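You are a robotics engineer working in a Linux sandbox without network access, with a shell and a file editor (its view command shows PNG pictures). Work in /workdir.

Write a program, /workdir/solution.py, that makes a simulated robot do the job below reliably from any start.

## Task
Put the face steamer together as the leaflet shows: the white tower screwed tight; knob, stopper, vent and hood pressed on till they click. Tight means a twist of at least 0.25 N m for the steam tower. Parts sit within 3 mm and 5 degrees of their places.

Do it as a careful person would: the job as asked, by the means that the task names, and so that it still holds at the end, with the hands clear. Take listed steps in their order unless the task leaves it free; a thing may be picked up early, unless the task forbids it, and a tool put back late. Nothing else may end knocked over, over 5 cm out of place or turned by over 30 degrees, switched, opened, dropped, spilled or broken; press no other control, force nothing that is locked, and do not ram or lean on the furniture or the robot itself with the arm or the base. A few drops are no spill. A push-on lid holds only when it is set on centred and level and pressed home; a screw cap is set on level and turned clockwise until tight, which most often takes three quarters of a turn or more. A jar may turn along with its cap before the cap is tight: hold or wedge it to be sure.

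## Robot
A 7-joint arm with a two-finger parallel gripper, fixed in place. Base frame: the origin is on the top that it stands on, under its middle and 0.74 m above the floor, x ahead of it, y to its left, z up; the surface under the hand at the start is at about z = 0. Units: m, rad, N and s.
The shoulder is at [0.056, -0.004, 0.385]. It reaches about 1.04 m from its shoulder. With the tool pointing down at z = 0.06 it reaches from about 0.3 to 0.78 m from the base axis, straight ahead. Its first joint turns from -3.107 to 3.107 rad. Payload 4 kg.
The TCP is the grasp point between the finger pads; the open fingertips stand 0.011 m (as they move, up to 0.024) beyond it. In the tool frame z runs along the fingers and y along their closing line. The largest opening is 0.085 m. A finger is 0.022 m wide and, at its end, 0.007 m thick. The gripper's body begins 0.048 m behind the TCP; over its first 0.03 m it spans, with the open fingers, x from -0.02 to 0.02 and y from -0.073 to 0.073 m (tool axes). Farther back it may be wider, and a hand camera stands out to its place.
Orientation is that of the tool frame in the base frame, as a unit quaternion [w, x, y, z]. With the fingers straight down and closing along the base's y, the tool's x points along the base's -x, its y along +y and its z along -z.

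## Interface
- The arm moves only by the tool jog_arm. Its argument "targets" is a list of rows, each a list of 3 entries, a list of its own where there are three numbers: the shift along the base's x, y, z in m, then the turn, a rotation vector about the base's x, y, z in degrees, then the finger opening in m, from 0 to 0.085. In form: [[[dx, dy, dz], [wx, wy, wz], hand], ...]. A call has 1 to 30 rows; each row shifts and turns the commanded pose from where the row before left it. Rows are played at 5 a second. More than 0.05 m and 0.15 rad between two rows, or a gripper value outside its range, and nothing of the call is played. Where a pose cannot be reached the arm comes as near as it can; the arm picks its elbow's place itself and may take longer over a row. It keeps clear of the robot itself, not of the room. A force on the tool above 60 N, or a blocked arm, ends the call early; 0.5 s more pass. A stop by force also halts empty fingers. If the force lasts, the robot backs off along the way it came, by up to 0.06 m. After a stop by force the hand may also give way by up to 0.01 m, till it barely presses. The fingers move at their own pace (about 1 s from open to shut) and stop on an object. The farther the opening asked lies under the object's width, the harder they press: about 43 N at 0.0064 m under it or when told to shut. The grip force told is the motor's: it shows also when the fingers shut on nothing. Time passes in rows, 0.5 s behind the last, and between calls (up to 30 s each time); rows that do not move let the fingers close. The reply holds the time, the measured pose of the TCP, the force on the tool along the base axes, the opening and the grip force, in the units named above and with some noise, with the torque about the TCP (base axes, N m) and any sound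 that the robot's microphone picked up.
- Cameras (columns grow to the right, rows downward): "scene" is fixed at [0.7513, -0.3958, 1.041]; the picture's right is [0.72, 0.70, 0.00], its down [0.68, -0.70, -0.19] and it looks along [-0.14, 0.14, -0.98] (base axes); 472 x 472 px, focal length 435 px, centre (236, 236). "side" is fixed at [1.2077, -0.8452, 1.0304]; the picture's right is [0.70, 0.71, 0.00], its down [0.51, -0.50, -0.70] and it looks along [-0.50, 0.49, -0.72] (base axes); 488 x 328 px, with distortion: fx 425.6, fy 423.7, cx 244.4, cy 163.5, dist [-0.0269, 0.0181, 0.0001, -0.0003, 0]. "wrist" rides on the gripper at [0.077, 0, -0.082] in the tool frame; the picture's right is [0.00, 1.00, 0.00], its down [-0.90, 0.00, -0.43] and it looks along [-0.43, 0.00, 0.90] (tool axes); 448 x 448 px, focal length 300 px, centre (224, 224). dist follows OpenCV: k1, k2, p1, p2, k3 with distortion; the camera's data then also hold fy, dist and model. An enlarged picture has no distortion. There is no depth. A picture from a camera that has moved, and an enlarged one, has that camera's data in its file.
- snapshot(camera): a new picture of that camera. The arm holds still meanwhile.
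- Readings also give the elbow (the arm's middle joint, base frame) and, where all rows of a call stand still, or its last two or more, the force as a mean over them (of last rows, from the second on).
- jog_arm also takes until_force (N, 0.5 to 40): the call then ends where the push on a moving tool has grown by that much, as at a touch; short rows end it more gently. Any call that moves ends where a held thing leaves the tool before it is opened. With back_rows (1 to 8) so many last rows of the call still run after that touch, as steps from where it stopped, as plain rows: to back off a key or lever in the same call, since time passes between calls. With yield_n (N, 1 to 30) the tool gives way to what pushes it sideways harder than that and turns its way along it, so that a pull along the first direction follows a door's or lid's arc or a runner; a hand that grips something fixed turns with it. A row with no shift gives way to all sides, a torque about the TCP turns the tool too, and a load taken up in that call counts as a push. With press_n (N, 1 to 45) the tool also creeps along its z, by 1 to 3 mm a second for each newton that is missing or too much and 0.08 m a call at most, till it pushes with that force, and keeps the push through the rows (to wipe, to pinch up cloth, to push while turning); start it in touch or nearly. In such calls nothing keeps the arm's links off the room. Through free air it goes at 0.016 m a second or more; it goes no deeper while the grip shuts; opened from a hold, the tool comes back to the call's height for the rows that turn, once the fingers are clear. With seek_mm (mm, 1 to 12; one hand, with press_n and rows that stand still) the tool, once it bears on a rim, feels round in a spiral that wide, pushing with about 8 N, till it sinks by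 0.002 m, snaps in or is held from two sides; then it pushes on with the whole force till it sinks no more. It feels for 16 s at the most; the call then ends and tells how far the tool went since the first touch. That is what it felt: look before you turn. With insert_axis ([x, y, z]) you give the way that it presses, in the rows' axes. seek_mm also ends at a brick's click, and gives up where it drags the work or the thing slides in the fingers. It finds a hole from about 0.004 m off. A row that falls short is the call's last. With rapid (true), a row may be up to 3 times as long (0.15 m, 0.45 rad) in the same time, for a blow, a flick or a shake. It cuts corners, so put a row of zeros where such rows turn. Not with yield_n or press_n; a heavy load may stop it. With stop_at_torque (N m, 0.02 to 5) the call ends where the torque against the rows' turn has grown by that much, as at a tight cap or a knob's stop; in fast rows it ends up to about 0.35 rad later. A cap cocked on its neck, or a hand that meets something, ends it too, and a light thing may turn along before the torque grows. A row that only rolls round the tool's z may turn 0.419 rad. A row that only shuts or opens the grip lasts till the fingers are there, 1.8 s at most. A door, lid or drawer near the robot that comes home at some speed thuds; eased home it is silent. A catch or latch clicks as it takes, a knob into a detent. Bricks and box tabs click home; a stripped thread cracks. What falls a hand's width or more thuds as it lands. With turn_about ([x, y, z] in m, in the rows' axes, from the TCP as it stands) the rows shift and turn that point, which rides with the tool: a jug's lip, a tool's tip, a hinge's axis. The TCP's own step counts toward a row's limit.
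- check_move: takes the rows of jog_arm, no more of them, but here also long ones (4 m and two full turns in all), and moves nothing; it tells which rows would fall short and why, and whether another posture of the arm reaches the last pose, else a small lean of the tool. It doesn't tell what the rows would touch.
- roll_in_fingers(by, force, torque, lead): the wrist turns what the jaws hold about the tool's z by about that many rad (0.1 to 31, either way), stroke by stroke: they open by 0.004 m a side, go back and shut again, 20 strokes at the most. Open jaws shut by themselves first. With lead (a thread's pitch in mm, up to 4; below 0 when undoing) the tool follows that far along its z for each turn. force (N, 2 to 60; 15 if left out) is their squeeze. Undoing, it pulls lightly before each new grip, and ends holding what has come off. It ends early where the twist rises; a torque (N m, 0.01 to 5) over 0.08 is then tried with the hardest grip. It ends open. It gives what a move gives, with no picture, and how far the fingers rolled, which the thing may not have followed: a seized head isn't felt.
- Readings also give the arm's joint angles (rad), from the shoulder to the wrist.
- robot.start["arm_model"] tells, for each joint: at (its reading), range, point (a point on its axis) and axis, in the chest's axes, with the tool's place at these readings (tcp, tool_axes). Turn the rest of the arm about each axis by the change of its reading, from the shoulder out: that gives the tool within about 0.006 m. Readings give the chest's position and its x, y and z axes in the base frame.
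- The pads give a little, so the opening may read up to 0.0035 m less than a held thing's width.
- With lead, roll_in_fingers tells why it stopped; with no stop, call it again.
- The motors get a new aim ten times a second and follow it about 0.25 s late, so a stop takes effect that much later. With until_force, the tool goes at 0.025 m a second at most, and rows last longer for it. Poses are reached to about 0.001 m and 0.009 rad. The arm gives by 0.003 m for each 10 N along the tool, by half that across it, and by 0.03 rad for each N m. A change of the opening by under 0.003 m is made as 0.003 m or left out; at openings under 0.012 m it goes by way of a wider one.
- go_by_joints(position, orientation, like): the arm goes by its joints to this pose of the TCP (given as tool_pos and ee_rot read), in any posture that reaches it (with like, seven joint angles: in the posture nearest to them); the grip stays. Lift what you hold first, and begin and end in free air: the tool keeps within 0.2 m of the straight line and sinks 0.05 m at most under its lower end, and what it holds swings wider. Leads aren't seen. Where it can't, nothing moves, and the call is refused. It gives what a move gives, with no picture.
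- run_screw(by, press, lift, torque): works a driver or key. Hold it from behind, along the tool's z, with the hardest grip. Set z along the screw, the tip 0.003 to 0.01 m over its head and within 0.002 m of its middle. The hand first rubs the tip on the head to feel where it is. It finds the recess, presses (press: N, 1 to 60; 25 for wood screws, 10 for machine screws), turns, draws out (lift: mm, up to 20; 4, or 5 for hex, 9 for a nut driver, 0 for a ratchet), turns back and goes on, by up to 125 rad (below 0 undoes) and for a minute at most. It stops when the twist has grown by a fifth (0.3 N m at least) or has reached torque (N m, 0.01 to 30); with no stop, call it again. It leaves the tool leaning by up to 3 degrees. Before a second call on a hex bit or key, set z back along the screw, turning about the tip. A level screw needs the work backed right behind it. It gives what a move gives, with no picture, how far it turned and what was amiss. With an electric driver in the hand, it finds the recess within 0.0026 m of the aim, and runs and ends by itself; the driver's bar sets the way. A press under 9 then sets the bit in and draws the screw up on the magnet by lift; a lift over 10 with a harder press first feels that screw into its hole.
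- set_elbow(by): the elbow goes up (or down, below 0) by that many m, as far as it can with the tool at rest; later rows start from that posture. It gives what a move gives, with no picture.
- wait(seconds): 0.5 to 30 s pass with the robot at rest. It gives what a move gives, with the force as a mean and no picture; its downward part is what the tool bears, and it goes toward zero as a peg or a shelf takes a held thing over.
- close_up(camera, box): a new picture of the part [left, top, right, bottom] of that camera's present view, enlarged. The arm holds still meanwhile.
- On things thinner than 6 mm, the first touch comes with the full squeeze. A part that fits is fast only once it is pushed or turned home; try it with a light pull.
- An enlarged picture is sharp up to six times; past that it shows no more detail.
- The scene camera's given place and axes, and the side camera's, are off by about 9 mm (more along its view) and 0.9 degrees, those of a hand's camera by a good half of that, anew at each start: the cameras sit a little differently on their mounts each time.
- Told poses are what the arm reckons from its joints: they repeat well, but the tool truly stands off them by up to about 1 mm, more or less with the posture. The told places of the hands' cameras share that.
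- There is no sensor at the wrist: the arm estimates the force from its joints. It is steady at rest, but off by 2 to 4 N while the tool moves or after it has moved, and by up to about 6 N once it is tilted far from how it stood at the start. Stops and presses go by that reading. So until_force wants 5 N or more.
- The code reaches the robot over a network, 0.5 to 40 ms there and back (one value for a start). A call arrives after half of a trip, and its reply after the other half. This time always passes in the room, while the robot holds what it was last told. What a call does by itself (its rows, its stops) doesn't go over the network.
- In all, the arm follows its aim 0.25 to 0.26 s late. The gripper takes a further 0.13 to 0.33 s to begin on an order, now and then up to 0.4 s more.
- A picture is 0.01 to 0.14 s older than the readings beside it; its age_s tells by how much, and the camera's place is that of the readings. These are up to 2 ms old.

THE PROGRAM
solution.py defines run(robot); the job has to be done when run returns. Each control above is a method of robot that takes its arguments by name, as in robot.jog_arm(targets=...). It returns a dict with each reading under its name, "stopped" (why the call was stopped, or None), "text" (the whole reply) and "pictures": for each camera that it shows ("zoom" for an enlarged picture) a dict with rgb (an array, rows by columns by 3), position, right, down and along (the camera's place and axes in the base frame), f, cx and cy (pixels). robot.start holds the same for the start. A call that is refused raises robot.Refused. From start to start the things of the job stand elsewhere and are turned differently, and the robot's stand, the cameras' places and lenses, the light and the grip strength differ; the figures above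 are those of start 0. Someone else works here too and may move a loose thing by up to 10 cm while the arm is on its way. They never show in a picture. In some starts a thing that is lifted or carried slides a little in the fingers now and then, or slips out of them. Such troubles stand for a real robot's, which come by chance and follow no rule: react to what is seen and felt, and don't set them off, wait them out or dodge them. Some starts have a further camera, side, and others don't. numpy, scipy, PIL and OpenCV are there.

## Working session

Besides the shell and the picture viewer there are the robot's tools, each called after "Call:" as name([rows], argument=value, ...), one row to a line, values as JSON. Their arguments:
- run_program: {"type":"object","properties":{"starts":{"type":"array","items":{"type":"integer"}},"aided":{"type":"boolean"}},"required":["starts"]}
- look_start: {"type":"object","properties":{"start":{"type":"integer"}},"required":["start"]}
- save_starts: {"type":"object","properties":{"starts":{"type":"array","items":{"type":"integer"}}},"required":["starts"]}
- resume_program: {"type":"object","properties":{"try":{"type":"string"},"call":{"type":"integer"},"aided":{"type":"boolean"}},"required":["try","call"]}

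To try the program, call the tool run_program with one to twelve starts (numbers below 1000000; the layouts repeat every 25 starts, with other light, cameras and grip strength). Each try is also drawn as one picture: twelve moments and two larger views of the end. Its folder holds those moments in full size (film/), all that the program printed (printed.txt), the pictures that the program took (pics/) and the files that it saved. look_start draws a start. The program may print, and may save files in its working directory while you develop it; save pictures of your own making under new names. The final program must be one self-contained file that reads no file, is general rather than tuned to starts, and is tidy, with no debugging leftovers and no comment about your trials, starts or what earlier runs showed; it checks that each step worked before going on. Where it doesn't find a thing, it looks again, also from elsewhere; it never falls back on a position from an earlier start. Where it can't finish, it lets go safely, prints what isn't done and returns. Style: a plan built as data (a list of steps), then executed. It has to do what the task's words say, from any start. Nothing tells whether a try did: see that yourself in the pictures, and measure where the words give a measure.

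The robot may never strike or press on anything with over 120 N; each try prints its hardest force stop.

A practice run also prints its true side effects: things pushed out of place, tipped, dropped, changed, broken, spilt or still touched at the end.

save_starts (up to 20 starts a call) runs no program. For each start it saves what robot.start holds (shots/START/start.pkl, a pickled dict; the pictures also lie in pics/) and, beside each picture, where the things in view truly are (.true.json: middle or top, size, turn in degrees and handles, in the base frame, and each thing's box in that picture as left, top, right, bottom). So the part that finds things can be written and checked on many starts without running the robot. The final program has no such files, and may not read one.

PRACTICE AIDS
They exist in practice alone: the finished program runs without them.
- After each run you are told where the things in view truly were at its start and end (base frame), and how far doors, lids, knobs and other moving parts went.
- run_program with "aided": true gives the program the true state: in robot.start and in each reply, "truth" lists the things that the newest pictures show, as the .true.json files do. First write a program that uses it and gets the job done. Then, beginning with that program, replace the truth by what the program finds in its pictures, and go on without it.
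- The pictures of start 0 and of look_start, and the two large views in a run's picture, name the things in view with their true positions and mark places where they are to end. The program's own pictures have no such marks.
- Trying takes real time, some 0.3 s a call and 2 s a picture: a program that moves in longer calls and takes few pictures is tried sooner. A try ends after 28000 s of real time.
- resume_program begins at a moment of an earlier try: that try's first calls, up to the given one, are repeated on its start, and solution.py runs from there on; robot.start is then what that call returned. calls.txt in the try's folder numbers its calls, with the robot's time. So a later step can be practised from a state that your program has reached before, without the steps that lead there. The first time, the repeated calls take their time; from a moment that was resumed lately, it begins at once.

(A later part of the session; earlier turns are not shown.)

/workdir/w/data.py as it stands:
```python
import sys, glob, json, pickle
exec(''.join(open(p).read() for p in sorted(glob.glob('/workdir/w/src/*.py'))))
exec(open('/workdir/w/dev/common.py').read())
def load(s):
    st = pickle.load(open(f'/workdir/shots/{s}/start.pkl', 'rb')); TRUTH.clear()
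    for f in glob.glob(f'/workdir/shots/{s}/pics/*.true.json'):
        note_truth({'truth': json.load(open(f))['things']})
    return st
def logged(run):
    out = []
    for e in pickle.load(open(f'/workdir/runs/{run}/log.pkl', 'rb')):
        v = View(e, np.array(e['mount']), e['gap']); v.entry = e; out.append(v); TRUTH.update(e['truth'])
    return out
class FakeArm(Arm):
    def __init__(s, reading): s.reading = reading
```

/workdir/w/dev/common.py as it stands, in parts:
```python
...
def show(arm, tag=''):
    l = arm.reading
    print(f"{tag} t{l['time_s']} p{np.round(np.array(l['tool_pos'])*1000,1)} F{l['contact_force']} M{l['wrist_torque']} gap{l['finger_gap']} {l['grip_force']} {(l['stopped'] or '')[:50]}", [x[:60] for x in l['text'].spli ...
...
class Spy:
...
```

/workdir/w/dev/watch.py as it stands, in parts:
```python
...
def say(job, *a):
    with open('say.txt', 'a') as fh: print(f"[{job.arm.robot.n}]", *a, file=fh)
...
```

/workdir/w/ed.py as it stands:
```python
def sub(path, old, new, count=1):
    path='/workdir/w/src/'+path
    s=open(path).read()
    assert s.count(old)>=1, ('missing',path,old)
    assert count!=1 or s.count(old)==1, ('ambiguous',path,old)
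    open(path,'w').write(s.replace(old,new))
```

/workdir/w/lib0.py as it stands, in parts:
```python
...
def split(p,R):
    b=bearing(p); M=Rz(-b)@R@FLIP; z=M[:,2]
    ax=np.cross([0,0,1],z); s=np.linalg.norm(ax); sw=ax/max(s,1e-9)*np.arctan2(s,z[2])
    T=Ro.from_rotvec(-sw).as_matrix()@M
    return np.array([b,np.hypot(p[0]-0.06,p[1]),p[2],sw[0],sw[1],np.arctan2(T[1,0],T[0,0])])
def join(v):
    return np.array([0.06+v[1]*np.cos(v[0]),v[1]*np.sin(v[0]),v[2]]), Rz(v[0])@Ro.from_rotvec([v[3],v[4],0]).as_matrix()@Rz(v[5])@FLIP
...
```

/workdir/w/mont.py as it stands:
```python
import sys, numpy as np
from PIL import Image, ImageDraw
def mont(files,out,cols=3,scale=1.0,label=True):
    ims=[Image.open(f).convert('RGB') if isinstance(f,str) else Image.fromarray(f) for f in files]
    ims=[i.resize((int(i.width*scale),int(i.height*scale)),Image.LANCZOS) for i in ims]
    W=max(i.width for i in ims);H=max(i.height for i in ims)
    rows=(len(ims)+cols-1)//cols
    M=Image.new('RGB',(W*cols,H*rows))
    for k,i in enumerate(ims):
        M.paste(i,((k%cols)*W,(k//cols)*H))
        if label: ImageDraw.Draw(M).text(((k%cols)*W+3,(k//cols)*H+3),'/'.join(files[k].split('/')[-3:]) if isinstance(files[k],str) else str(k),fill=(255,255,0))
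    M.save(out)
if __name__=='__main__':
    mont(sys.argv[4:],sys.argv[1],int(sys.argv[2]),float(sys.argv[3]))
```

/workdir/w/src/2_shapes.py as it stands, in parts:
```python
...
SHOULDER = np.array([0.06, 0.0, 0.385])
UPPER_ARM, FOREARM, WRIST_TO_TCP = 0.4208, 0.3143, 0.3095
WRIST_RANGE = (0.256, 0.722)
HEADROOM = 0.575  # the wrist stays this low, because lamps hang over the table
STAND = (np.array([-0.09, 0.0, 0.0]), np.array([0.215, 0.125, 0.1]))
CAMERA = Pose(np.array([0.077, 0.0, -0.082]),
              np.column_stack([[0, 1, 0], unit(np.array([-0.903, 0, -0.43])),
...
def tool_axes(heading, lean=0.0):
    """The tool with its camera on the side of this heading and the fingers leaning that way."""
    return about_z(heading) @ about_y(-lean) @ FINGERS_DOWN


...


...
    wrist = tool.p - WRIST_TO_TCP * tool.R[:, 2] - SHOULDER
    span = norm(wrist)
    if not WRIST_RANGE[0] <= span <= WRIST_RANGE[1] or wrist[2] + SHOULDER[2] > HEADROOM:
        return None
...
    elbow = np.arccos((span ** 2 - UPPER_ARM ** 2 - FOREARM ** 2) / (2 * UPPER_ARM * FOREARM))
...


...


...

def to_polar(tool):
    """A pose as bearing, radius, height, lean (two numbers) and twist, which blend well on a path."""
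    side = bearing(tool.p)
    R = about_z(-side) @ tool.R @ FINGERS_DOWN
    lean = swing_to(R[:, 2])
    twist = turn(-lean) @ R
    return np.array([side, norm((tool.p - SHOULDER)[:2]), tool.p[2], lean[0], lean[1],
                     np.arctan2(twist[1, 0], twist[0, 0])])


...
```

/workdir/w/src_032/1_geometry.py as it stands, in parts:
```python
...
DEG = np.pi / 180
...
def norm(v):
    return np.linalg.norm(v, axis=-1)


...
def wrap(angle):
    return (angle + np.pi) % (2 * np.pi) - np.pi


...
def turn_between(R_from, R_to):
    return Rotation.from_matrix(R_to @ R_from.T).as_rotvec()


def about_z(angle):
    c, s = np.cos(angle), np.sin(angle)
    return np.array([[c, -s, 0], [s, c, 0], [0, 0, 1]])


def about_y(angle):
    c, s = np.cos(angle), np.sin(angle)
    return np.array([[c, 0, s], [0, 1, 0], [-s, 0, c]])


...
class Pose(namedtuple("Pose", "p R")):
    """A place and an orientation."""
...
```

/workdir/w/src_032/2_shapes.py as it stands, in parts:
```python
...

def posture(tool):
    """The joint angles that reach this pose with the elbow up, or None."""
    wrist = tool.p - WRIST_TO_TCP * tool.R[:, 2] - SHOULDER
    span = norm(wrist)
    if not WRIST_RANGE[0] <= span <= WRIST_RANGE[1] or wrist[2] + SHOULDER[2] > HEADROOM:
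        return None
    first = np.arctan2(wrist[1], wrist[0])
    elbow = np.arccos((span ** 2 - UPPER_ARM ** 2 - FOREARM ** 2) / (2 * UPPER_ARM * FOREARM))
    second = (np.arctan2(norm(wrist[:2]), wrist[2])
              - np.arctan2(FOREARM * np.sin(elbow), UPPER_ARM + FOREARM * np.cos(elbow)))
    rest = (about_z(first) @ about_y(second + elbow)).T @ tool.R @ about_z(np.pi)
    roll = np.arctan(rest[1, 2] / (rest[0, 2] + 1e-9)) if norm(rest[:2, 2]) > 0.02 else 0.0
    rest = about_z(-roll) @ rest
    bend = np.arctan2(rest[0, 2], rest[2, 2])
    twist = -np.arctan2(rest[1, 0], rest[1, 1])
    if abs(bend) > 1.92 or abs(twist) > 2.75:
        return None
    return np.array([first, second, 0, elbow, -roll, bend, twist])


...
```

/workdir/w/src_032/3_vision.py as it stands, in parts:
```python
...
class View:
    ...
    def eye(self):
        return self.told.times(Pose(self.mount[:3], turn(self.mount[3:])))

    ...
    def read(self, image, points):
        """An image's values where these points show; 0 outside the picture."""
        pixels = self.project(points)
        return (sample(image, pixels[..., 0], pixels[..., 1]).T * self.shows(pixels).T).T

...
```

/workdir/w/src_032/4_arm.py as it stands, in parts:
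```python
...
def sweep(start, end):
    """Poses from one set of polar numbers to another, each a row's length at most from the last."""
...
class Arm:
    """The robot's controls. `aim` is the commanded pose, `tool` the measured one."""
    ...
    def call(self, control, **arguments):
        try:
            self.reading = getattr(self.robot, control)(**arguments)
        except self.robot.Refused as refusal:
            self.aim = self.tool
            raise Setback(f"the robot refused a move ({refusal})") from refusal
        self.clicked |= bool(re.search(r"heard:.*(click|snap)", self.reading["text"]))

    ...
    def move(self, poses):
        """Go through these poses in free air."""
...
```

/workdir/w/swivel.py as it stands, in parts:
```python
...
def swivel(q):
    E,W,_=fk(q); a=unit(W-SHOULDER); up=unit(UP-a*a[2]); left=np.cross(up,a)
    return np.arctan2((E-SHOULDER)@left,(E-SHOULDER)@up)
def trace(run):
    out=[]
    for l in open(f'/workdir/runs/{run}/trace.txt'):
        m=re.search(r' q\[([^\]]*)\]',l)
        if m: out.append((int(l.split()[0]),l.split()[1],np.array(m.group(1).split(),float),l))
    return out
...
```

```bash
cd /workdir; cat w/build.py w/ed.py; cat > w/e1.py <<'E'
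from ed import sub
sub('2_shapes.py', '''def posture(tool):
    """The joint angles that reach this pose with the elbow up, or None."""
    wrist = tool.p - WRIST_TO_TCP * tool.R[:, 2] - SHOULDER
    span = norm(wrist)
    if not WRIST_RANGE[0] <= span <= WRIST_RANGE[1] or wrist[2] + SHOULDER[2] > HEADROOM:
        return None
    first = np.arctan2(wrist[1], wrist[0])
    elbow = np.arccos((span ** 2 - UPPER_ARM ** 2 - FOREARM ** 2) / (2 * UPPER_ARM * FOREARM))
    second = (np.arctan2(norm(wrist[:2]), wrist[2])
              - np.arctan2(FOREARM * np.sin(elbow), UPPER_ARM + FOREARM * np.cos(elbow)))
    rest = (about_z(first) @ about_y(second + elbow)).T @ tool.R @ about_z(np.pi)
    roll = np.arctan(rest[1, 2] / (rest[0, 2] + 1e-9)) if norm(rest[:2, 2]) > 0.02 else 0.0
    rest = about_z(-roll) @ rest
    bend = np.arctan2(rest[0, 2], rest[2, 2])
    twist = -np.arctan2(rest[1, 0], rest[1, 1])
    if abs(bend) > 1.92 or abs(twist) > 2.75:
        return None
    return np.array([first, second, 0, elbow, -roll, bend, twist])
''', '''def ball_joint(R):
    """The angles about z, y and z that make up a turn; the first is a quarter turn at most."""
    first = np.arctan(R[1, 2] / (R[0, 2] + 1e-9)) if norm(R[:2, 2]) > 0.02 else 0.0
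    R = about_z(-first) @ R
    return first, np.arctan2(R[0, 2], R[2, 2]), np.arctan2(R[1, 0], R[1, 1])


def posture(tool, swing=0.0):
    """The joint angles for a pose, with the elbow swung this far to the right; or None."""
    wrist = tool.p - WRIST_TO_TCP * tool.R[:, 2] - SHOULDER
    span = norm(wrist)
    if not WRIST_RANGE[0] <= span <= WRIST_RANGE[1] or wrist[2] + SHOULDER[2] > HEADROOM:
        return None
    side = np.arctan2(wrist[1], wrist[0])
    elbow = np.arccos((span ** 2 - UPPER_ARM ** 2 - FOREARM ** 2) / (2 * UPPER_ARM * FOREARM))
    lift = np.arctan2(FOREARM * np.sin(elbow), UPPER_ARM + FOREARM * np.cos(elbow))
    upper = about_y(np.arctan2(norm(wrist[:2]), wrist[2])) @ about_z(swing) @ about_y(-lift)
    first, second, third = ball_joint(upper)
    forearm = about_z(side) @ upper @ about_y(elbow)
    roll, bend, twist = ball_joint(forearm.T @ tool.R @ about_z(np.pi))
    return np.array([side + first, second, -third, elbow, -roll, bend, -twist])


def linkage(joints):
    """The places and axes of the arm's joints at these angles, and the tool's pose."""
    place, R, places, axes = SHOULDER, np.eye(3), [], []
    for angle, (about, column, sign, length) in zip(joints, (
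            (about_z, 2, 1, 0), (about_y, 1, 1, UPPER_ARM), (about_z, 2, -1, 0),
            (about_y, 1, 1, FOREARM), (about_z, 2, -1, 0), (about_y, 1, 1, WRIST_TO_TCP),
            (about_z, 2, -1, 0))):
        places.append(place)
        axes.append(sign * R[:, column])
        R = R @ about(sign * angle)
        place = place + length * R[:, 2]
    return np.array(places), np.array(axes), Pose(place, R @ about_z(np.pi))


def foresee(joints, poses):
    """The joint angles through these poses, as the arm finds them: with the least motion."""
    for pose in poses:
        for share in (0.5, 1, 1):
            places, axes, tool = linkage(joints)
            slopes = np.c_[np.cross(axes, tool.p - places), axes].T
            miss = np.r_[pose.p - tool.p, turn_between(tool.R, pose.R)]
            joints = joints + share * np.linalg.lstsq(slopes, miss, rcond=0.01)[0]
        yield joints
''')
E
cp -r w/src w/src_032; cd w; python3 e1.py; cd ..; cat > /tmp/l.py <<'E'
exec(open('/workdir/w/swivel.py').read().split("if __name__")[0])
T=Pose(np.array([0.5,-0.2,0.2]),tool_axes(0.4,0.2))
for s in (0,0.3,-0.6,1.0,1.3):
    q=posture(T,s); t=linkage(q)[2]; print(s,np.round(q,2),np.round(t.p-T.p,4),np.round(turn_between(t.R,T.R),4),swivel(q))
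errs=[]
for run in ('032_start14','032_start9','032_start13','031_start1'):
    prev=None
    for n,c,q,l in trace(run):
        if prev is not None and c=='jog_arm' and np.abs(q-prev).max()>0.4 and 'blocked' not in l:
            a,b=linkage(prev)[2],linkage(q)[2]
            pa,pb=to_polar(a),to_polar(b)
            p=list(foresee(prev,sweep(pa,pb)))[-1]
            errs.append((swivel(q)-swivel(prev),swivel(q)-swivel(p)))
            if abs(errs[-1][1])>0.12: print(run,n,np.round(prev,2),np.round(q,2),np.round(p,2))
        prev=q
e=np.array(errs)/DEG; print(len(e),e.std(0),np.percentile(np.abs(e),[50,90,99],axis=0))
E
python3 /tmp/l.py; grep -n stop_at runs/032_start13/trace.txt | head -3 | cut -c1-250;  grep -B1 stop_at runs/032_start13/trace.txt | head -2 | cut -c1-250
```

```text
"""python3 w/build.py [extra dev files...] : concatenates src into solution.py"""
import sys, glob
parts=sorted(glob.glob('/workdir/w/src/*.py'))
args=sys.argv[1:]
out='/workdir/solution.py'
if args and args[0].startswith('-o'): out=args.pop(0)[2:]
open(out,'w').write(''.join(open(p).read() for p in parts+args))
def sub(path, old, new, count=1):
    path='/workdir/w/src/'+path
    s=open(path).read()
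    assert s.count(old)>=1, ('missing',path,old)
    assert count!=1 or s.count(old)==1, ('ambiguous',path,old)
    open(path,'w').write(s.replace(old,new))
0 [-0.53  0.59 -0.    1.82 -0.27  0.64  1.14] [-0. -0. -0.] [ 0. -0.  0.] 4.973164877690735e-17
0.3 [-0.87  0.64 -0.5   1.82  0.23  0.63  0.69] [ 0.  0. -0.] [-0. -0. -0.] -0.2999999997402426
-0.6 [ 0.04  0.76  0.91  1.82 -0.99  0.96  1.74] [-0. -0. -0.] [-0. -0.  0.] 0.5999999996601921
1.0 [-1.25  1.   -1.31  1.82  1.05  1.02  0.01] [-0.  0. -0.] [-0. -0. -0.] -0.9999999997231762
1.3 [-1.28  1.2  -1.55  1.82  1.24  1.26 -0.11] [-0.  0. -0.] [-0. -0. -0.] -1.2999999998118796
223 [13.0835625   0.96392121] [[ 9.73328572  0.35575955]
 [22.02180328  0.97086927]
 [31.47399554  4.46148686]]
275:275 jog_arm 24 [0. 0. 0.] 0.0456 {'stop_at_torque': 0.35, 'press_n': 17.6, 'insert_axis': [0, 0, -1]} | t343.1 p[403.  -90.9 113.8] F[-5.0, 1.8, 16.2] M[0.17, 0.03, -0.16] g0.0528 43.8 q[ 0.    0.66  0.36  2.17 -0.59  0.4  -0.63] []
287:287 jog_arm 24 [0. 0. 0.] 0.0456 {'stop_at_torque': 0.35, 'press_n': 17.32, 'insert_axis': [0, 0, -1]} | t365.1 p[402.6 -90.7 114.1] F[-4.9, 4.7, 18.5] M[0.17, 0.05, -0.2] g0.0528 44.5 q[-0.01  0.66  0.35  2.18 -0.59  0.39 -0.63] []
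299:299 jog_arm 24 [0. 0. 0.] 0.0456 {'stop_at_torque': 0.35, 'press_n': 17.12, 'insert_axis': [0, 0, -1]} | t386.2 p[402.7 -90.4 113.6] F[-3.4, 5.0, 17.8] M[-0.02, 0.06, -0.05] g0.0528 43.2 q[-0.01  0.66  0.35  2.18 -0.58  0.39 -0.63] []
274 jog_arm 2 [0. 0. 0.] 0.0456 {'press_n': 17.6, 'insert_axis': [0, 0, -1]} | t335.4 p[402.5 -91.1 114.9] F[-3.7, 1.0, 15.7] M[0.41, 0.26, -0.32] g0.0528 43.4 q[-0.4   0.65 -0.18  2.16  0.34  0.35  0.82] ['mean force: [-3.82, 1.01, 16.62]']
275 jog_arm 24 [0. 0. 0.] 0.0456 {'stop_at_torque': 0.35, 'press_n': 17.6, 'insert_axis': [0, 0, -1]} | t343.1 p[403.  -90.9 113.8] F[-5.0, 1.8, 16.2] M[0.17, 0.03, -0.16] g0.0528 43.8 q[ 0.    0.66  0.36  2.17 -0.59  0.4  -0.63] []
```

```bash
cd /workdir; cat > w/e2.py <<'E'
from ed import sub
import re
s=open('/workdir/w/src/2_shapes.py').read()
a=s.index('def ball_joint'); b=s.index('def to_polar')
s=s[:a]+'''def posture(tool):
    """The joint angles that reach this pose with the elbow up, or None."""
    wrist = tool.p - WRIST_TO_TCP * tool.R[:, 2] - SHOULDER
    span = norm(wrist)
    if not WRIST_RANGE[0] <= span <= WRIST_RANGE[1] or wrist[2] + SHOULDER[2] > HEADROOM:
        return None
    first = np.arctan2(wrist[1], wrist[0])
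    elbow = np.arccos((span ** 2 - UPPER_ARM ** 2 - FOREARM ** 2) / (2 * UPPER_ARM * FOREARM))
    second = (np.arctan2(norm(wrist[:2]), wrist[2])
              - np.arctan2(FOREARM * np.sin(elbow), UPPER_ARM + FOREARM * np.cos(elbow)))
    rest = (about_z(first) @ about_y(second + elbow)).T @ tool.R @ about_z(np.pi)
    roll = np.arctan(rest[1, 2] / (rest[0, 2] + 1e-9)) if norm(rest[:2, 2]) > 0.02 else 0.0
    rest = about_z(-roll) @ rest
    bend = np.arctan2(rest[0, 2], rest[2, 2])
    twist = -np.arctan2(rest[1, 0], rest[1, 1])
    return np.array([first, second, 0, elbow, -roll, bend, twist]) if abs(bend) < 1.92 else None


def linkage(joints):
    """The places of the arm's joints at these angles, the tool's pose, and how they move it."""
    place, R, places, axes = SHOULDER, np.eye(3), [], []
    for angle, sign, length in zip(joints, (1, 1, -1, 1, -1, 1, -1),
                                   (0, UPPER_ARM, 0, FOREARM, 0, WRIST_TO_TCP, 0)):
        places.append(place)
        axes.append(sign * R[:, 1 if length else 2])
        R = R @ (about_y if length else about_z)(sign * angle)
        place = place + length * R[:, 2]
    slopes = np.c_[np.cross(axes, place - np.array(places)), axes].T
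    return np.array(places), Pose(place, R @ about_z(np.pi)), slopes


def foresee(joints, poses):
    """The joint angles through these poses, as the arm finds them: with the least motion."""
    for pose in poses:
        for share in (0.5, 1, 1):
            _, tool, slopes = linkage(joints)
            miss = np.r_[pose.p - tool.p, turn_between(tool.R, pose.R)]
            joints = joints + share * np.linalg.lstsq(slopes, miss, rcond=0.01)[0]
        yield joints


def swings(joints, side):
    """The postures, step by step, that swing the elbow to one side while the tool stays at rest."""
    tool, way = linkage(joints)[1], side * np.eye(7)[2]
    for _ in range(14):
        free = np.linalg.svd(linkage(joints)[2])[2][-1]
        way = free * np.sign(free @ way)
        joints = next(foresee(joints + 0.4 * way, [tool]))
        yield joints


'''+s[b:]
s=s.replace('''WRIST_RANGE = (0.256, 0.722)
HEADROOM = 0.575  # the wrist stays this low, because lamps hang over the table
''','''WRIST_RANGE = (0.256, 0.722)
JOINT_LIMITS = np.array([3.05, 2.2, 3.05, 2.7, 3.05, 2.04, 3.05])
HEADROOM = 0.575  # the wrist stays this low, to pass under the lamps
''')
open('/workdir/w/src/2_shapes.py','w').write(s)
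E
cd w; python3 e2.py; cd ..; cat > w/dev/sw.py <<'E'

def run(robot):
    robot = Spy(robot); arm = Arm(robot)
    start = to_polar(arm.tool); start[5] = arm.reading["joint angles"][6] + wrap(start[5] - arm.reading["joint angles"][6])
    arm.move(sweep(start, np.array([-0.9, 0.42, 0.2, 0, 0, 0.5])))
    for side, k in ((-1, 0), (-1, 1), (-1, 2), (1, 5), (1, 1)):
        q = list(swings(np.array(arm.reading["joint angles"]), side))[k]
        t = arm.reading['time_s']
        arm.call("go_by_joints", position=list(arm.reading["tool_pos"]), orientation=list(arm.reading["ee_rot"]), like=q.tolist())
        print(np.round(q, 2), np.round(arm.reading['joint angles'], 2), arm.reading['elbow'], round(arm.reading['time_s'] - t, 1)); show(arm)
    arm.aim = arm.tool
    for by in (-0.05, -0.1, 0.05, 0.2, 0.2, -0.1):
        t = arm.reading['time_s']
        arm.call("set_elbow", by=by); print(by, np.round(arm.reading['joint angles'], 2), arm.reading['elbow'], round(arm.reading['time_s'] - t, 1)); show(arm)
E
python3 w/build.py w/dev/common.py w/dev/sw.py
```

```text
(no output)
```

Call:
run_program(starts=[14], aided=true)

```text
start 14: the program ran to its end; ended at 27 s after 12 calls; force stops 0; side effects: pressed on uplighter with the arm or base; picture: runs/033_start14/film.png
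truly, at the start (base frame, m): steamer base middle [0.395, -0.202, 0.036], turned 0.0 degrees; scale filter middle [0.55, -0.272, 0.029], turned -5.0 degrees; teal boiler seal middle [0.372, -0.396, 0.004], turned -54.0 degrees; aroma cup middle [0.297, -0.103, 0.015], turned 11.0 degrees; lemon scent wick middle [0.236, -0.179, 0.018], turned -96.0 degrees; blue water tank middle [0.582, -0.199, 0.046], turned -118.0 degrees; timer knob middle [0.178, -0.241, 0.008], turned -119.0 degrees; steam tower middle [0.218, -0.387, 0.027], turned -82.0 degrees; purple steam vent middle [0.666, -0.379, 0.018], turned -123.0 degrees; steam hood middle [0.758, -0.186, 0.033], turned -8.0 degrees; tank stopper middle [0.762, -0.31, 0.01], turned 10.0 degrees
truly, at the end (base frame, m): steamer base middle [0.395, -0.202, 0.036], turned 0.0 degrees; scale filter middle [0.55, -0.272, 0.029], turned -5.0 degrees; teal boiler seal middle [0.372, -0.396, 0.004], turned -54.0 degrees; aroma cup middle [0.297, -0.103, 0.015], turned 11.0 degrees; lemon scent wick middle [0.236, -0.179, 0.018], turned -96.0 degrees; blue water tank middle [0.582, -0.199, 0.046], turned -118.0 degrees; timer knob middle [0.178, -0.241, 0.008], turned -119.0 degrees; steam tower middle [0.218, -0.387, 0.027], turned -82.0 degrees; purple steam vent middle [0.666, -0.379, 0.018], turned -123.0 degrees; steam hood middle [0.758, -0.186, 0.033], turned -8.0 degrees; tank stopper middle [0.762, -0.31, 0.01], turned 10.0 degrees
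[-1.48  0.71 -0.88  1.88  0.71  0.89 -0.15] [-1.44  0.7  -0.83  1.88  0.67  0.87 -0.12] [0.0858, -0.266, 0.7101] 1.2
 t6.3 p[ 320.8 -328.6  200.8] F[0.5, -1.0, 1.5] M[0.04, -0.09, 0.01] gap0.085 0.1  
[-1.64  0.96 -1.29  1.88  1.02  1.17 -0.43] [-1.61  0.92 -1.22  1.87  0.99  1.11 -0.39] [0.0358, -0.331, 0.6441] 1.7
 t8.0 p[ 320.9 -328.7  200.5] F[0.8, -0.9, -0.8] M[0.07, 0.01, 0.01] gap0.085 0.1  
[-1.64  1.47 -1.85  1.87  1.39  1.8  -0.66] [-1.63  1.41 -1.77  1.87  1.36  1.71 -0.66] [0.0211, -0.4131, 0.4591] 2.4
 t10.4 p[ 320.4 -328.5  200.3] F[0.6, -1.2, -1.2] M[0.1, -0.07, 0.22] gap0.085 0.1  
[-1.18  0.61 -0.44  1.87  0.37  0.74  0.15] [-1.21  0.58 -0.43  1.89  0.34  0.74  0.2 ] [0.135, -0.2148, 0.7388] 4.3
 t14.7 p[ 320.3 -328.1  200.2] F[0.5, -0.6, 0.5] M[-0.02, -0.14, -0.03] gap0.085 0.1  
[-0.87  0.54  0.05  1.89 -0.05  0.71  0.57] [-0.87  0.53  0.06  1.91 -0.07  0.71  0.59] [0.1931, -0.165, 0.7479] 1.9
 t16.6 p[ 319.7 -328.   199.8] F[-1.0, -1.5, 0.6] M[0.22, -0.22, -0.08] gap0.085 0.1  
-0.05 [-0.26  0.71  0.99  1.93 -0.76  0.93  1.25] [0.3252, -0.08, 0.702] 2.5
 t19.1 p[ 320.3 -327.7  200. ] F[0.9, -0.5, 0.5] M[0.06, 0.14, 0.08] gap0.085 0.1  
-0.1 [-0.25  0.72  1.    1.93 -0.78  0.94  1.27] [0.3302, -0.078, 0.698] 1.7
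 t20.8 p[ 322.5 -324.7  197.1] F[1.6, -0.3, -0.6] M[0.06, 0.11, 0.17] gap0.085 0.0 the arm was blocked (forearm on something outside) ['out of reach, approached as far as the arm can: row 1', 'the forearm leant on something, up to 146 N']
0.05 [-0.66  0.55  0.35  1.92 -0.29  0.72  0.8 ] [0.23, -0.1402, 0.7431] 2.0
 t22.8 p[ 322.3 -325.2  197. ] F[-1.0, -0.7, 0.9] M[0.0, -0.23, 0.0] gap0.085 0.1  
0.2 [-0.66  0.55  0.35  1.92 -0.29  0.72  0.8 ] [0.23, -0.1402, 0.7431] 0.8
 t23.6 p[ 322.3 -325.1  197. ] F[-1.0, -0.5, 0.9] M[-0.01, -0.23, 0.0] gap0.085 0.0  ['out of reach, approached as far as the arm can: row 1']
0.2 [-0.66  0.55  0.35  1.92 -0.29  0.72  0.8 ] [0.23, -0.1402, 0.7431] 0.8
 t24.4 p[ 322.3 -325.1  197. ] F[-0.8, -0.5, 0.8] M[-0.02, -0.2, 0.0] gap0.085 0.1  ['out of reach, approached as far as the arm can: row 1']
-0.1 [-0.25  0.72  1.    1.93 -0.79  0.94  1.28] [0.332, -0.0769, 0.697] 3.1
 t27.5 p[ 324.1 -323.3  195.8] F[2.3, 2.6, -1.8] M[-0.25, 0.01, 0.22] gap0.085 0.0 the arm was blocked (forearm on something outside) ['out of reach, approached as far as the arm can: row 1', 'the forearm leant on something, up to 151 N']
```

```bash
cd /workdir; cat > /tmp/l.py <<'E'
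exec(open('/workdir/w/swivel.py').read().split("if __name__")[0])
for T in (Pose(np.array([0.5,-0.2,0.2]),tool_axes(0.4,0.0)),Pose(np.array([0.7,-0.2,0.2]),tool_axes(0.4,0.0)),Pose(np.array([0.33,-0.1,0.2]),tool_axes(0.4,0.2)),Pose(np.array([0.6,-0.1,0.15]),tool_axes(0,0.9))):
    q=posture(T); fam=[q]+list(swings(q,-1))
    print(np.round([swivel(f)/DEG for f in fam]))
    for k in (1,2,3):
        print(k,[round(norm(linkage((a+b)/2)[1].p-T.p)*1000) for a,b in zip(fam,fam[k:])])
import time; t=time.process_time(); list(foresee(q,[T]*100)); print((time.process_time()-t)*10,'ms per pose')
E
python3 /tmp/l.py; sed -n 1,200p runs/032_start7/say.txt | grep -n -i "knob" | cut -c1-170 | tail -12; grep -n "until_force\|seek" runs/032_start7/trace.txt | cut -c1-200 | head -14
```

```text
[  -0.   -9.  -18.  -29.  -41.  -54.  -69.  -85. -101. -117. -133. -146.
 -157. -166. -173.]
1 [2, 2, 3, 3, 3, 3, 2, 2, 2, 3, 3, 3, 2, 2]
2 [9, 10, 12, 13, 12, 10, 8, 9, 10, 12, 12, 10, 8]
3 [21, 24, 27, 28, 25, 20, 18, 21, 25, 26, 25, 20]
[  -0.  -14.  -28.  -43.  -59.  -75.  -91. -107. -123. -138. -152. -166.
 -180.  166.  153.]
1 [2, 2, 2, 2, 2, 2, 2, 2, 2, 2, 2, 2, 2, 2]
2 [10, 10, 9, 9, 8, 7, 7, 8, 8, 9, 9, 9, 9]
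3 [21, 21, 20, 18, 16, 15, 16, 18, 19, 19, 20, 20]
[   0.   -4.   -8.  -12.  -16.  -22.  -28.  -38.  -51.  -66.  -82.  -99.
 -115. -131. -145.]
1 [1, 1, 1, 1, 2, 2, 3, 3, 3, 2, 1, 1, 2, 2]
2 [4, 4, 4, 5, 7, 10, 13, 12, 9, 6, 5, 6, 6]
3 [9, 9, 11, 14, 20, 26, 28, 23, 16, 12, 13, 14]
[  -0.  -11.  -21.  -32.  -44.  -57.  -71.  -86. -102. -118. -133. -146.
 -158. -168. -178.]
1 [2, 2, 2, 1, 1, 2, 2, 2, 3, 4, 5, 4, 4, 3]
2 [7, 6, 6, 6, 6, 7, 8, 12, 15, 18, 18, 16, 14]
3 [15, 14, 14, 13, 14, 17, 23, 30, 38, 41, 39, 33]
0.4010772000000007 ms per pose
39:[103] visit [ 0.46 -0.01  0.  ] True ['knob']
40:[106] confirm knob True [0.75 1.  ] err[0 0 0] tilt180/180
42:[109] visit [ 0.46 -0.01  0.  ] True ['knob']
43:[112] confirm knob True [0.76 1.  ] err[0 0 0] tilt180/180
45:[115] visit [ 0.46 -0.01  0.  ] True ['knob']
46:[118] confirm knob True [0.77 1.  ] err[0 0 0] tilt180/180
48:[121] visit [ 0.46 -0.01  0.  ] True ['knob']
49:[124] confirm knob True [0.76 1.  ] err[0 0 0] tilt180/180
51:[127] visit [ 0.46 -0.01  0.  ] True ['knob']
52:[130] confirm knob True [0.76 1.  ] err[0 0 0] tilt180/180
54:[133] visit [ 0.46 -0.01  0.  ] True ['knob']
55:[136] confirm knob True [0.77 1.  ] err[0 0 0] tilt180/180
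65:65 jog_arm 6 [ -0.5  -0.  -67. ] 0.0436 {'until_force': 9} | t97.4 p[775.2  40.8  62.8] F[0.6, -0.4, 1.3] M[0.21, 0.14, 0.11] g0.0432 0.1 q[ 0.04  1.39 -0.06  0.47  0.06  1.28 -0.07] []
67:67 jog_arm 3 [ -0.1  -0.2 -35. ] 0.0436 {'until_force': 9} | t99.5 p[775.4  40.   27.9] F[0.5, -1.6, -0.7] M[0.26, 0.03, 0.13] g0.0432 0.1 q[ 0.04  1.45 -0.06  0.45  0.06  1.24 -0.07] []
78:78 jog_arm 3 [  0.4   0.1 -32.7] 0.0176 {'until_force': 9} | t110.7 p[605.8 169.6 102.4] F[-0.9, 0.3, 0.6] M[0.06, -0.06, 0.17] g0.0256 40.7 q[ 0.23  0.96 -0.12  1.38  0.14  0.8  -0.14] []
80:80 jog_arm 1 [-0.5 -0.2 -8. ] 0.0176 {'until_force': 9} | t111.7 p[605.8 169.3  94.6] F[-1.6, -0.7, 0.4] M[0.18, -0.24, 0.12] g0.0256 40.8 q[ 0.23  0.97 -0.12  1.38  0.14  0.79 -0.14] []
82:82 jog_arm 6 [  0.    0.  -10.9] 0.0176 {'until_force': 6} | t114.1 p[605.8 169.1  89.1] F[0.0, -2.0, 0.8] M[0.3, -0.02, 0.12] g0.0256 40.6 q[ 0.23  0.98 -0.12  1.38  0.14  0.78 -0.14] ['stopped in
83:83 jog_arm 4 [ 0.   0.  -6.7] 0.0176 {'until_force': 14} | t115.4 p[605.9 169.2  89.1] F[-4.8, -3.4, 12.9] M[0.2, 0.14, 0.11] g0.0256 40.4 q[ 0.23  0.98 -0.12  1.38  0.14  0.78 -0.14] []
84:84 jog_arm 4 [ 0.   0.  -6.7] 0.0176 {'until_force': np.float64(20.05)} | t116.8 p[608.3 169.7  87.4] F[-3.7, -3.1, 15.9] M[-0.02, -0.24, 0.1] g0.0256 40.6 q[ 0.23  0.98 -0.12  1.38  0.14  0.77 -0.
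```

```bash
cd /workdir; cat > w/feels.py <<'E'
import re,glob,sys
rows={}
for d in sorted(sum((glob.glob(f'/workdir/runs/{r}_start*') for r in sys.argv[1:]),[])):
    T={int(l.split()[0]):l for l in open(d+'/trace.txt')}
    z=lambda n: float(re.search(r' p\[([^\]]*)\]',T[n]).group(1).split()[2])
    S=open(d+'/say.txt').read().split('\n'); last=None
    for l in S:
        m=re.match(r'\[(\d+)\] hold (\w+) .*foot ([\d.]+)',l)
        if m:
            n,p,f=int(m.group(1)),m.group(2),float(m.group(3))
            if last and last[1]==p and n-last[0]<22:
                off=z(last[0])-last[2]; seq=[]
                for k in range(last[0],n):
                    if 'seek' in T[k]: seq.append('S%.1f'%(z(k)-off))
                    elif 'until_force' in T[k] and "force': 9}" not in T[k]: seq.append('%.1f'%(z(k)-off))
                if seq: rows.setdefault(p,[]).append(d.split('start')[1]+':'+'>'.join(seq))
            last=(n,p,f)
for p,v in rows.items(): print(p,' '.join(v))
E
python3 w/feels.py 030 031 032; grep "knob" runs/032_start7/say.txt | sed -n 3,12p | cut -c1-200; grep -B2 -A1 "left the tool" runs/032_start14/trace.txt | cut -c1-260 | head -8; grep -h "left the tool" runs/03*/trace.txt | cut -c1-60 | wc -l
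```

```text
[44] visit [0.78 0.04 0.01] True ['cup', 'knob']
[47] confirm knob True [0.81 1.  ] err[0 1 0] tilt0/0
[61] surveyed 79.5 cpu 26 [('base', 'err[0 0] tilt0/0'), ('leaflet', 'err[0 3] tilt0/0'), ('hood', 'err[0 0 0] tilt0/0'), ('tank', 'err[0 1 0] tilt0/0'), ('vent', 'err[0 0 0] tilt0/0'), ('tower', 'err
[61] PICK knob cost 0.72 lean 0 tool 0 [0.776 0.04  0.027] [ 0.   0.  26.6] 0.0436
[66] sight knob [0.8 1. ] err[0 0 0] tilt0/0 gap 0.0432 0.1
[68] sight knob [0.75 1.  ] err[0 1 0] tilt0/0 gap 0.0432 0.1
[73] sight knob [0.45 0.85] err[-1 -1  0] tilt0/0 gap 0.0256 40.8
[73] in hand knob [-0.7  0.9 26.9] [-2.1  0.   3.5]
[77] hold knob [0.41 0.85] 0.5 slid [0. 0. 0.] [0. 0. 0.] err[-1  0  0] tilt0/0 foot 108.3 [0.108, 0.124] 0.0256 40.7
[85] hold knob [0.48 0.85] 0.5 slid [0. 0. 0.] [0. 0. 0.] err[ 0  0 -1] tilt1/12 foot 60.5 [0.058, 0.081] 0.0256 40.6
197 jog_arm 1 [0.7 0.  0.1] 0.0445  | t238.2 p[ 353.  -193.9  102.4] F[-0.6, -1.8, 2.3] M[0.23, -0.17, -0.01] g0.0449 0.1 q[-0.32  0.7   0.38  2.19 -0.71  0.38 -0.55] ['hardest press of base, trunk or arm so far: 74 N']
198 jog_arm 9 [  0.    0.  -17.1] 0.0445 {'until_force': 19} | t240.5 p[ 353.5 -194.1   91.4] F[-1.6, 0.0, 16.8] M[0.26, 0.04, 0.08] g0.0456 4.0 q[-0.35  0.72  0.34  2.19 -0.74  0.34 -0.52] ['hardest press of base, trunk or arm so far: 74 N']
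199 jog_arm 12 [-0.5 -0.3 43.1] 0.0445  | t241.4 p[ 352.6 -193.7  128.4] F[0.9, -1.6, -0.2] M[0.22, -0.03, 0.09] g0.0449 0.0 q[-0.26  0.63  0.45  2.19 -0.64  0.45 -0.58] ['hardest press of base, trunk or arm so far: 74 N', 'stopped in row 3: the held thing lef
200 jog_arm 1 [0.  0.  0.3] 0.0445  | t242.1 p[ 352.8 -193.6  128.4] F[0.2, -1.0, -0.3] M[0.1, -0.12, 0.11] g0.0449 0.0 q[-0.26  0.63  0.46  2.18 -0.63  0.45 -0.58] ['hardest press of base, trunk or arm so far: 74 N']
--
213 jog_arm 1 [0.4 0.5 0.2] 0.0445  | t259.4 p[ 353.6 -193.5  102.3] F[-0.6, 0.0, 0.5] M[-0.04, -0.22, 0.13] g0.0449 0.1 q[-0.31  0.7   0.38  2.19 -0.7   0.37 -0.56] ['hardest press of base, trunk or arm so far: 74 N']
214 jog_arm 10 [  0.    0.  -19.9] 0.0445 {'until_force': 19} | t261.9 p[ 353.9 -193.7   89.1] F[-3.1, 0.3, 16.4] M[0.07, -0.09, 0.24] g0.046 4.3 q[-0.34  0.73  0.33  2.19 -0.73  0.33 -0.53] ['hardest press of base, trunk or arm so far: 74 N']
215 jog_arm 12 [-0.5 -0.4 45.8] 0.0445  | t262.8 p[ 353.5 -193.5  127.7] F[-0.7, 0.3, 0.8] M[0.02, -0.2, 0.16] g0.0449 0.1 q[-0.26  0.64  0.46  2.18 -0.64  0.46 -0.61] ['hardest press of base, trunk or arm so far: 74 N', 'stopped in row 3: the held thing left 
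31Traceback (most recent call last):
  File "/workdir/w/feels.py", line 12, in <module>
    off=z(last[0])-last[2]; seq=[]
        ~^^^^^^^^^
  File "/workdir/w/feels.py", line 5, in <lambda>
    z=lambda n: float(re.search(r' p\[([^\]]*)\]',T[n]).group(1).split()[2])
                      ^^^^^^^^^^^^^^^^^^^^^^^^^^^^^^^^^^^^^^^
AttributeError: 'NoneType' object has no attribute 'group'
```

```bash
cd /workdir; grep -h "hold knob" runs/03[012]*/say.txt | cut -c1-150 | awk 'NR%2==1' | head -20; python3 w/mont.py /tmp/m.png 4 0.5 $(ls runs/032_start7/*_{sight,hold}_knob.jpg | head -5) $(ls runs/032_start7/*_seat_knob.jpg | head -1) $(ls runs/032_start9/*_hold_knob.jpg | head -1) $(ls runs/032_start12/*_hold_knob.jpg | head -1)
```

```text
[69] hold knob (np.float64(0.6257795080888859), np.float64(0.8132780082987552)) slid [-1.2  0.3  3.1] [-0.   0.8 -0. ] err[-1  0 -1] tilt1/0 foot 103.
[84] hold knob (np.float64(0.7505311979924307), np.float64(0.7396694214876033)) slid [0.3 0.2 0.8] [ 0.   1.5 -0. ] err[ 0 -1 -1] tilt2/0 foot 106.2 [
[78] hold knob [0.65 0.74] 0.69 slid [0. 0. 0.] [0. 0. 0.] err[0 0 0] tilt0/0 foot 109.7 [0.11, 0.126] 0.0255 43.7
[91] hold knob [0.5  0.76] 0.53 slid [0. 0. 0.] [0. 0. 0.] err[ 0 -1  0] tilt0/0 foot 106.9 [0.107, 0.123] 0.0255 42.4
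[73] hold knob [0.61 0.86] 0.73 slid [0. 0. 0.] [0. 0. 0.] err[-1 -1  0] tilt0/0 foot 108.1 [0.108, 0.124] 0.0257 42.0
[77] hold knob [0.48 0.87] 0.65 slid [0. 0. 0.] [0. 0. 0.] err[1 0 0] tilt0/0 foot 109.9 [0.11, 0.126] 0.0256 49.7
[200] hold knob [0.39 0.87] 0.65 slid [0. 0. 0.] [0. 0. 0.] err[-1 -1  0] tilt0/0 foot 107.7 [0.108, 0.124] 0.0257 41.7
[92] hold knob [0.7  0.74] 0.71 slid [0. 0. 0.] [0. 0. 0.] err[0 0 0] tilt0/0 foot 107.6 [0.108, 0.124] 0.0255 54.8
[156] hold knob [0.73 0.76] 0.69 slid [0. 0. 0.] [0. 0. 0.] err[0 1 1] tilt0/0 foot 106.9 [0.106, 0.122] 0.0252 34.2
[90] hold knob [0.59 0.75] 0.67 slid [0. 0. 0.] [0. 0. 0.] err[1 0 0] tilt0/0 foot 107.7 [0.108, 0.124] 0.0255 42.9
[97] hold knob [0.63 0.8 ] 0.74 slid [0. 0. 0.] [0. 0. 0.] err[ 0  0 -1] tilt0/0 foot 107.2 [0.107, 0.124] 0.0256 43.5
[95] hold knob [0.53 0.86] 0.66 slid [0. 0. 0.] [0. 0. 0.] err[0 0 0] tilt0/0 foot 106.9 [0.107, 0.123] 0.0257 41.7
[152] hold knob [0.69 0.78] 0.68 slid [0. 0. 0.] [0. 0. 0.] err[ 1 -1  0] tilt0/0 foot 107.8 [0.108, 0.124] 0.0256 39.7
[63] hold knob [0.57 0.75] 0.54 slid [0. 0. 0.] [0. 0. 0.] err[0 0 0] tilt0/0 foot 107.4 [0.107, 0.123] 0.0252 42.5
[77] hold knob [0.41 0.85] 0.5 slid [0. 0. 0.] [0. 0. 0.] err[-1  0  0] tilt0/0 foot 108.3 [0.108, 0.124] 0.0256 40.7
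[82] hold knob [0.49 0.86] 0.69 slid [0. 0. 0.] [0. 0. 0.] err[-1  0  0] tilt0/0 foot 108.1 [0.108, 0.124] 0.0257 49.7
```

View /tmp/m.png

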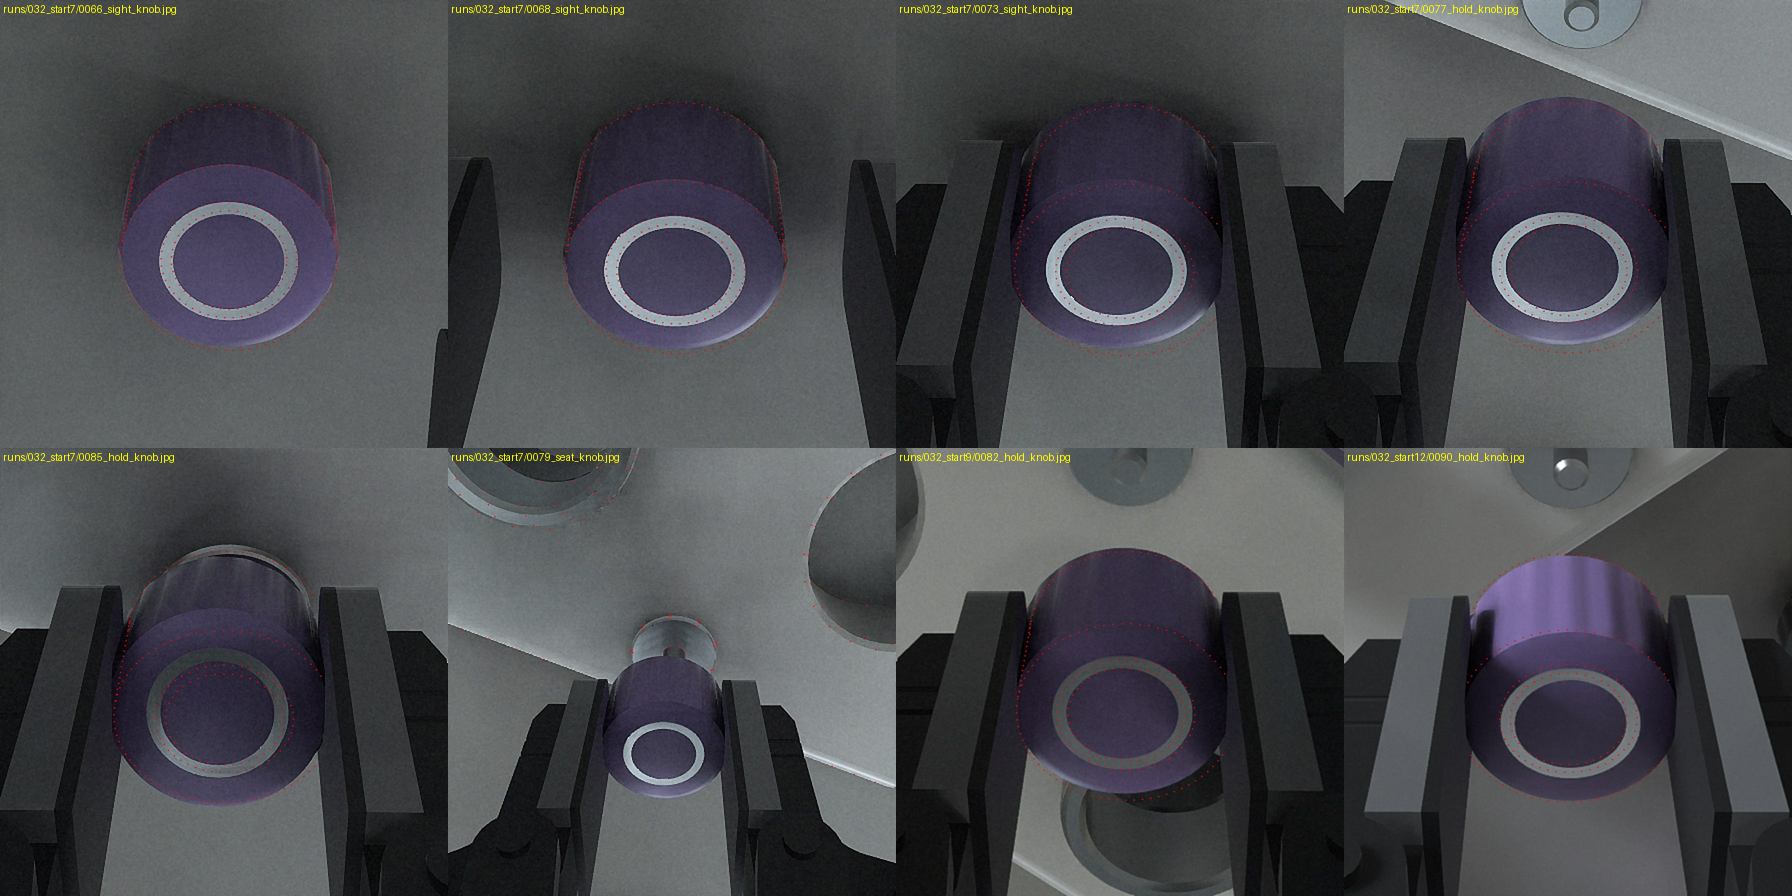

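```bash
cd /workdir; sed -i "s/z=lambda n: float(re.search(r' p\\\\\[(\[^\\\\\]\]\*)\\\\\]',T\[n\]).group(1).split()\[2\])/z=lambda n: float(re.search(r' p\\\\[([^\\\\]]*)\\\\]',T[n]).group(1).split()[2]) if ' p[' in T[n] else z(n-1)/" w/feels.py; python3 w/feels.py 031 032; cat > /tmp/k.py <<'E'
exec(open('/workdir/w/data.py').read())
V=[]
for d in sorted(glob.glob('runs/03[12]_start*')):
    vs=[v for v in logged(d[5:]) if v.entry.get('fit',('',))[0]=='knob'][:3]
    V+= [dict(v.entry) for v in vs]
pickle.dump(V,open('/tmp/knobs.pkl','wb')); print(len(V))
ims=[cv2.resize(e['rgb'][70:380,70:380],None,fx=2,fy=2,interpolation=cv2.INTER_CUBIC)[...,::-1] for e in V[1:19:3]]
cv2.imwrite('/tmp/m.png',np.vstack([np.hstack(ims[:3]),np.hstack(ims[3:])]))
E
python3 /tmp/k.py
```

```text
knob 1:55.7 10:56.9 2:55.4 3:60.5>55.2 5:55.6 8:55.0 11:55.5 12:61.0>61.0>60.9>S55.2 13:56.0 14:56.0 4:60.8>60.8>54.0 6:60.9>60.9>60.8>S55.4 7:62.2>62.2>60.5 9:60.8>60.8>60.7>S55.2
filter 1:1.0 1:61.8 10:63.5 2:65.4>64.1 3:64.6>64.5 5:62.3 8:66.9>65.4>62.1 11:64.5 12:67.7>64.6>62.7 13:64.5>64.5>59.3 14:64.4 6:62.8 9:63.6
seal 1:69.9 10:70.2 2:70.8>70.7>69.0 3:69.0 5:69.9 8:69.5 11:69.7 12:68.7 13:69.9 14:69.5 6:69.5 9:69.5
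tower 1:0.8 1:65.3 10:0.4 10:65.7 2:0.0 2:66.0 3:-0.7 3:66.6 5:-0.1 5:65.7 8:1.0 8:66.3 11:30.6 11:27.3 11:26.4 11:26.6 11:26.9 11:27.1 11:0.8 11:66.0 12:27.8 12:0.4 12:66.0 13:0.3 13:65.8 14:0.3 14:65.8 9:-2.1 9:65.9
cup 1:112.2 10:111.8 2:112.1 3:112.1 5:112.2 8:111.8 11:112.2 12:112.0 13:111.7 14:111.8 9:111.8
wick 1:115.7 10:0.2 2:116.0 3:139.2>115.9 5:115.9 8:115.8 11:115.9 12:115.7 13:116.3 14:115.6 9:115.7
tank 1:28.1 2:28.3 3:27.9 5:27.7 8:28.7 12:28.0 13:28.0 9:27.8
stopper 1:111.9 2:118.6>112.1 3:111.9 5:111.8 8:112.1 12:112.4 13:112.3 9:120.9>120.5>113.5
vent 1:123.1 2:123.4 3:123.0 5:132.1>123.6 8:123.0 12:123.1 13:131.7>122.9 9:122.9
hood 1:127.0 2:139.1>127.9 3:126.1 5:127.9 8:128.2 12:128.3 13:1.5 13:127.8 9:127.4
42
```

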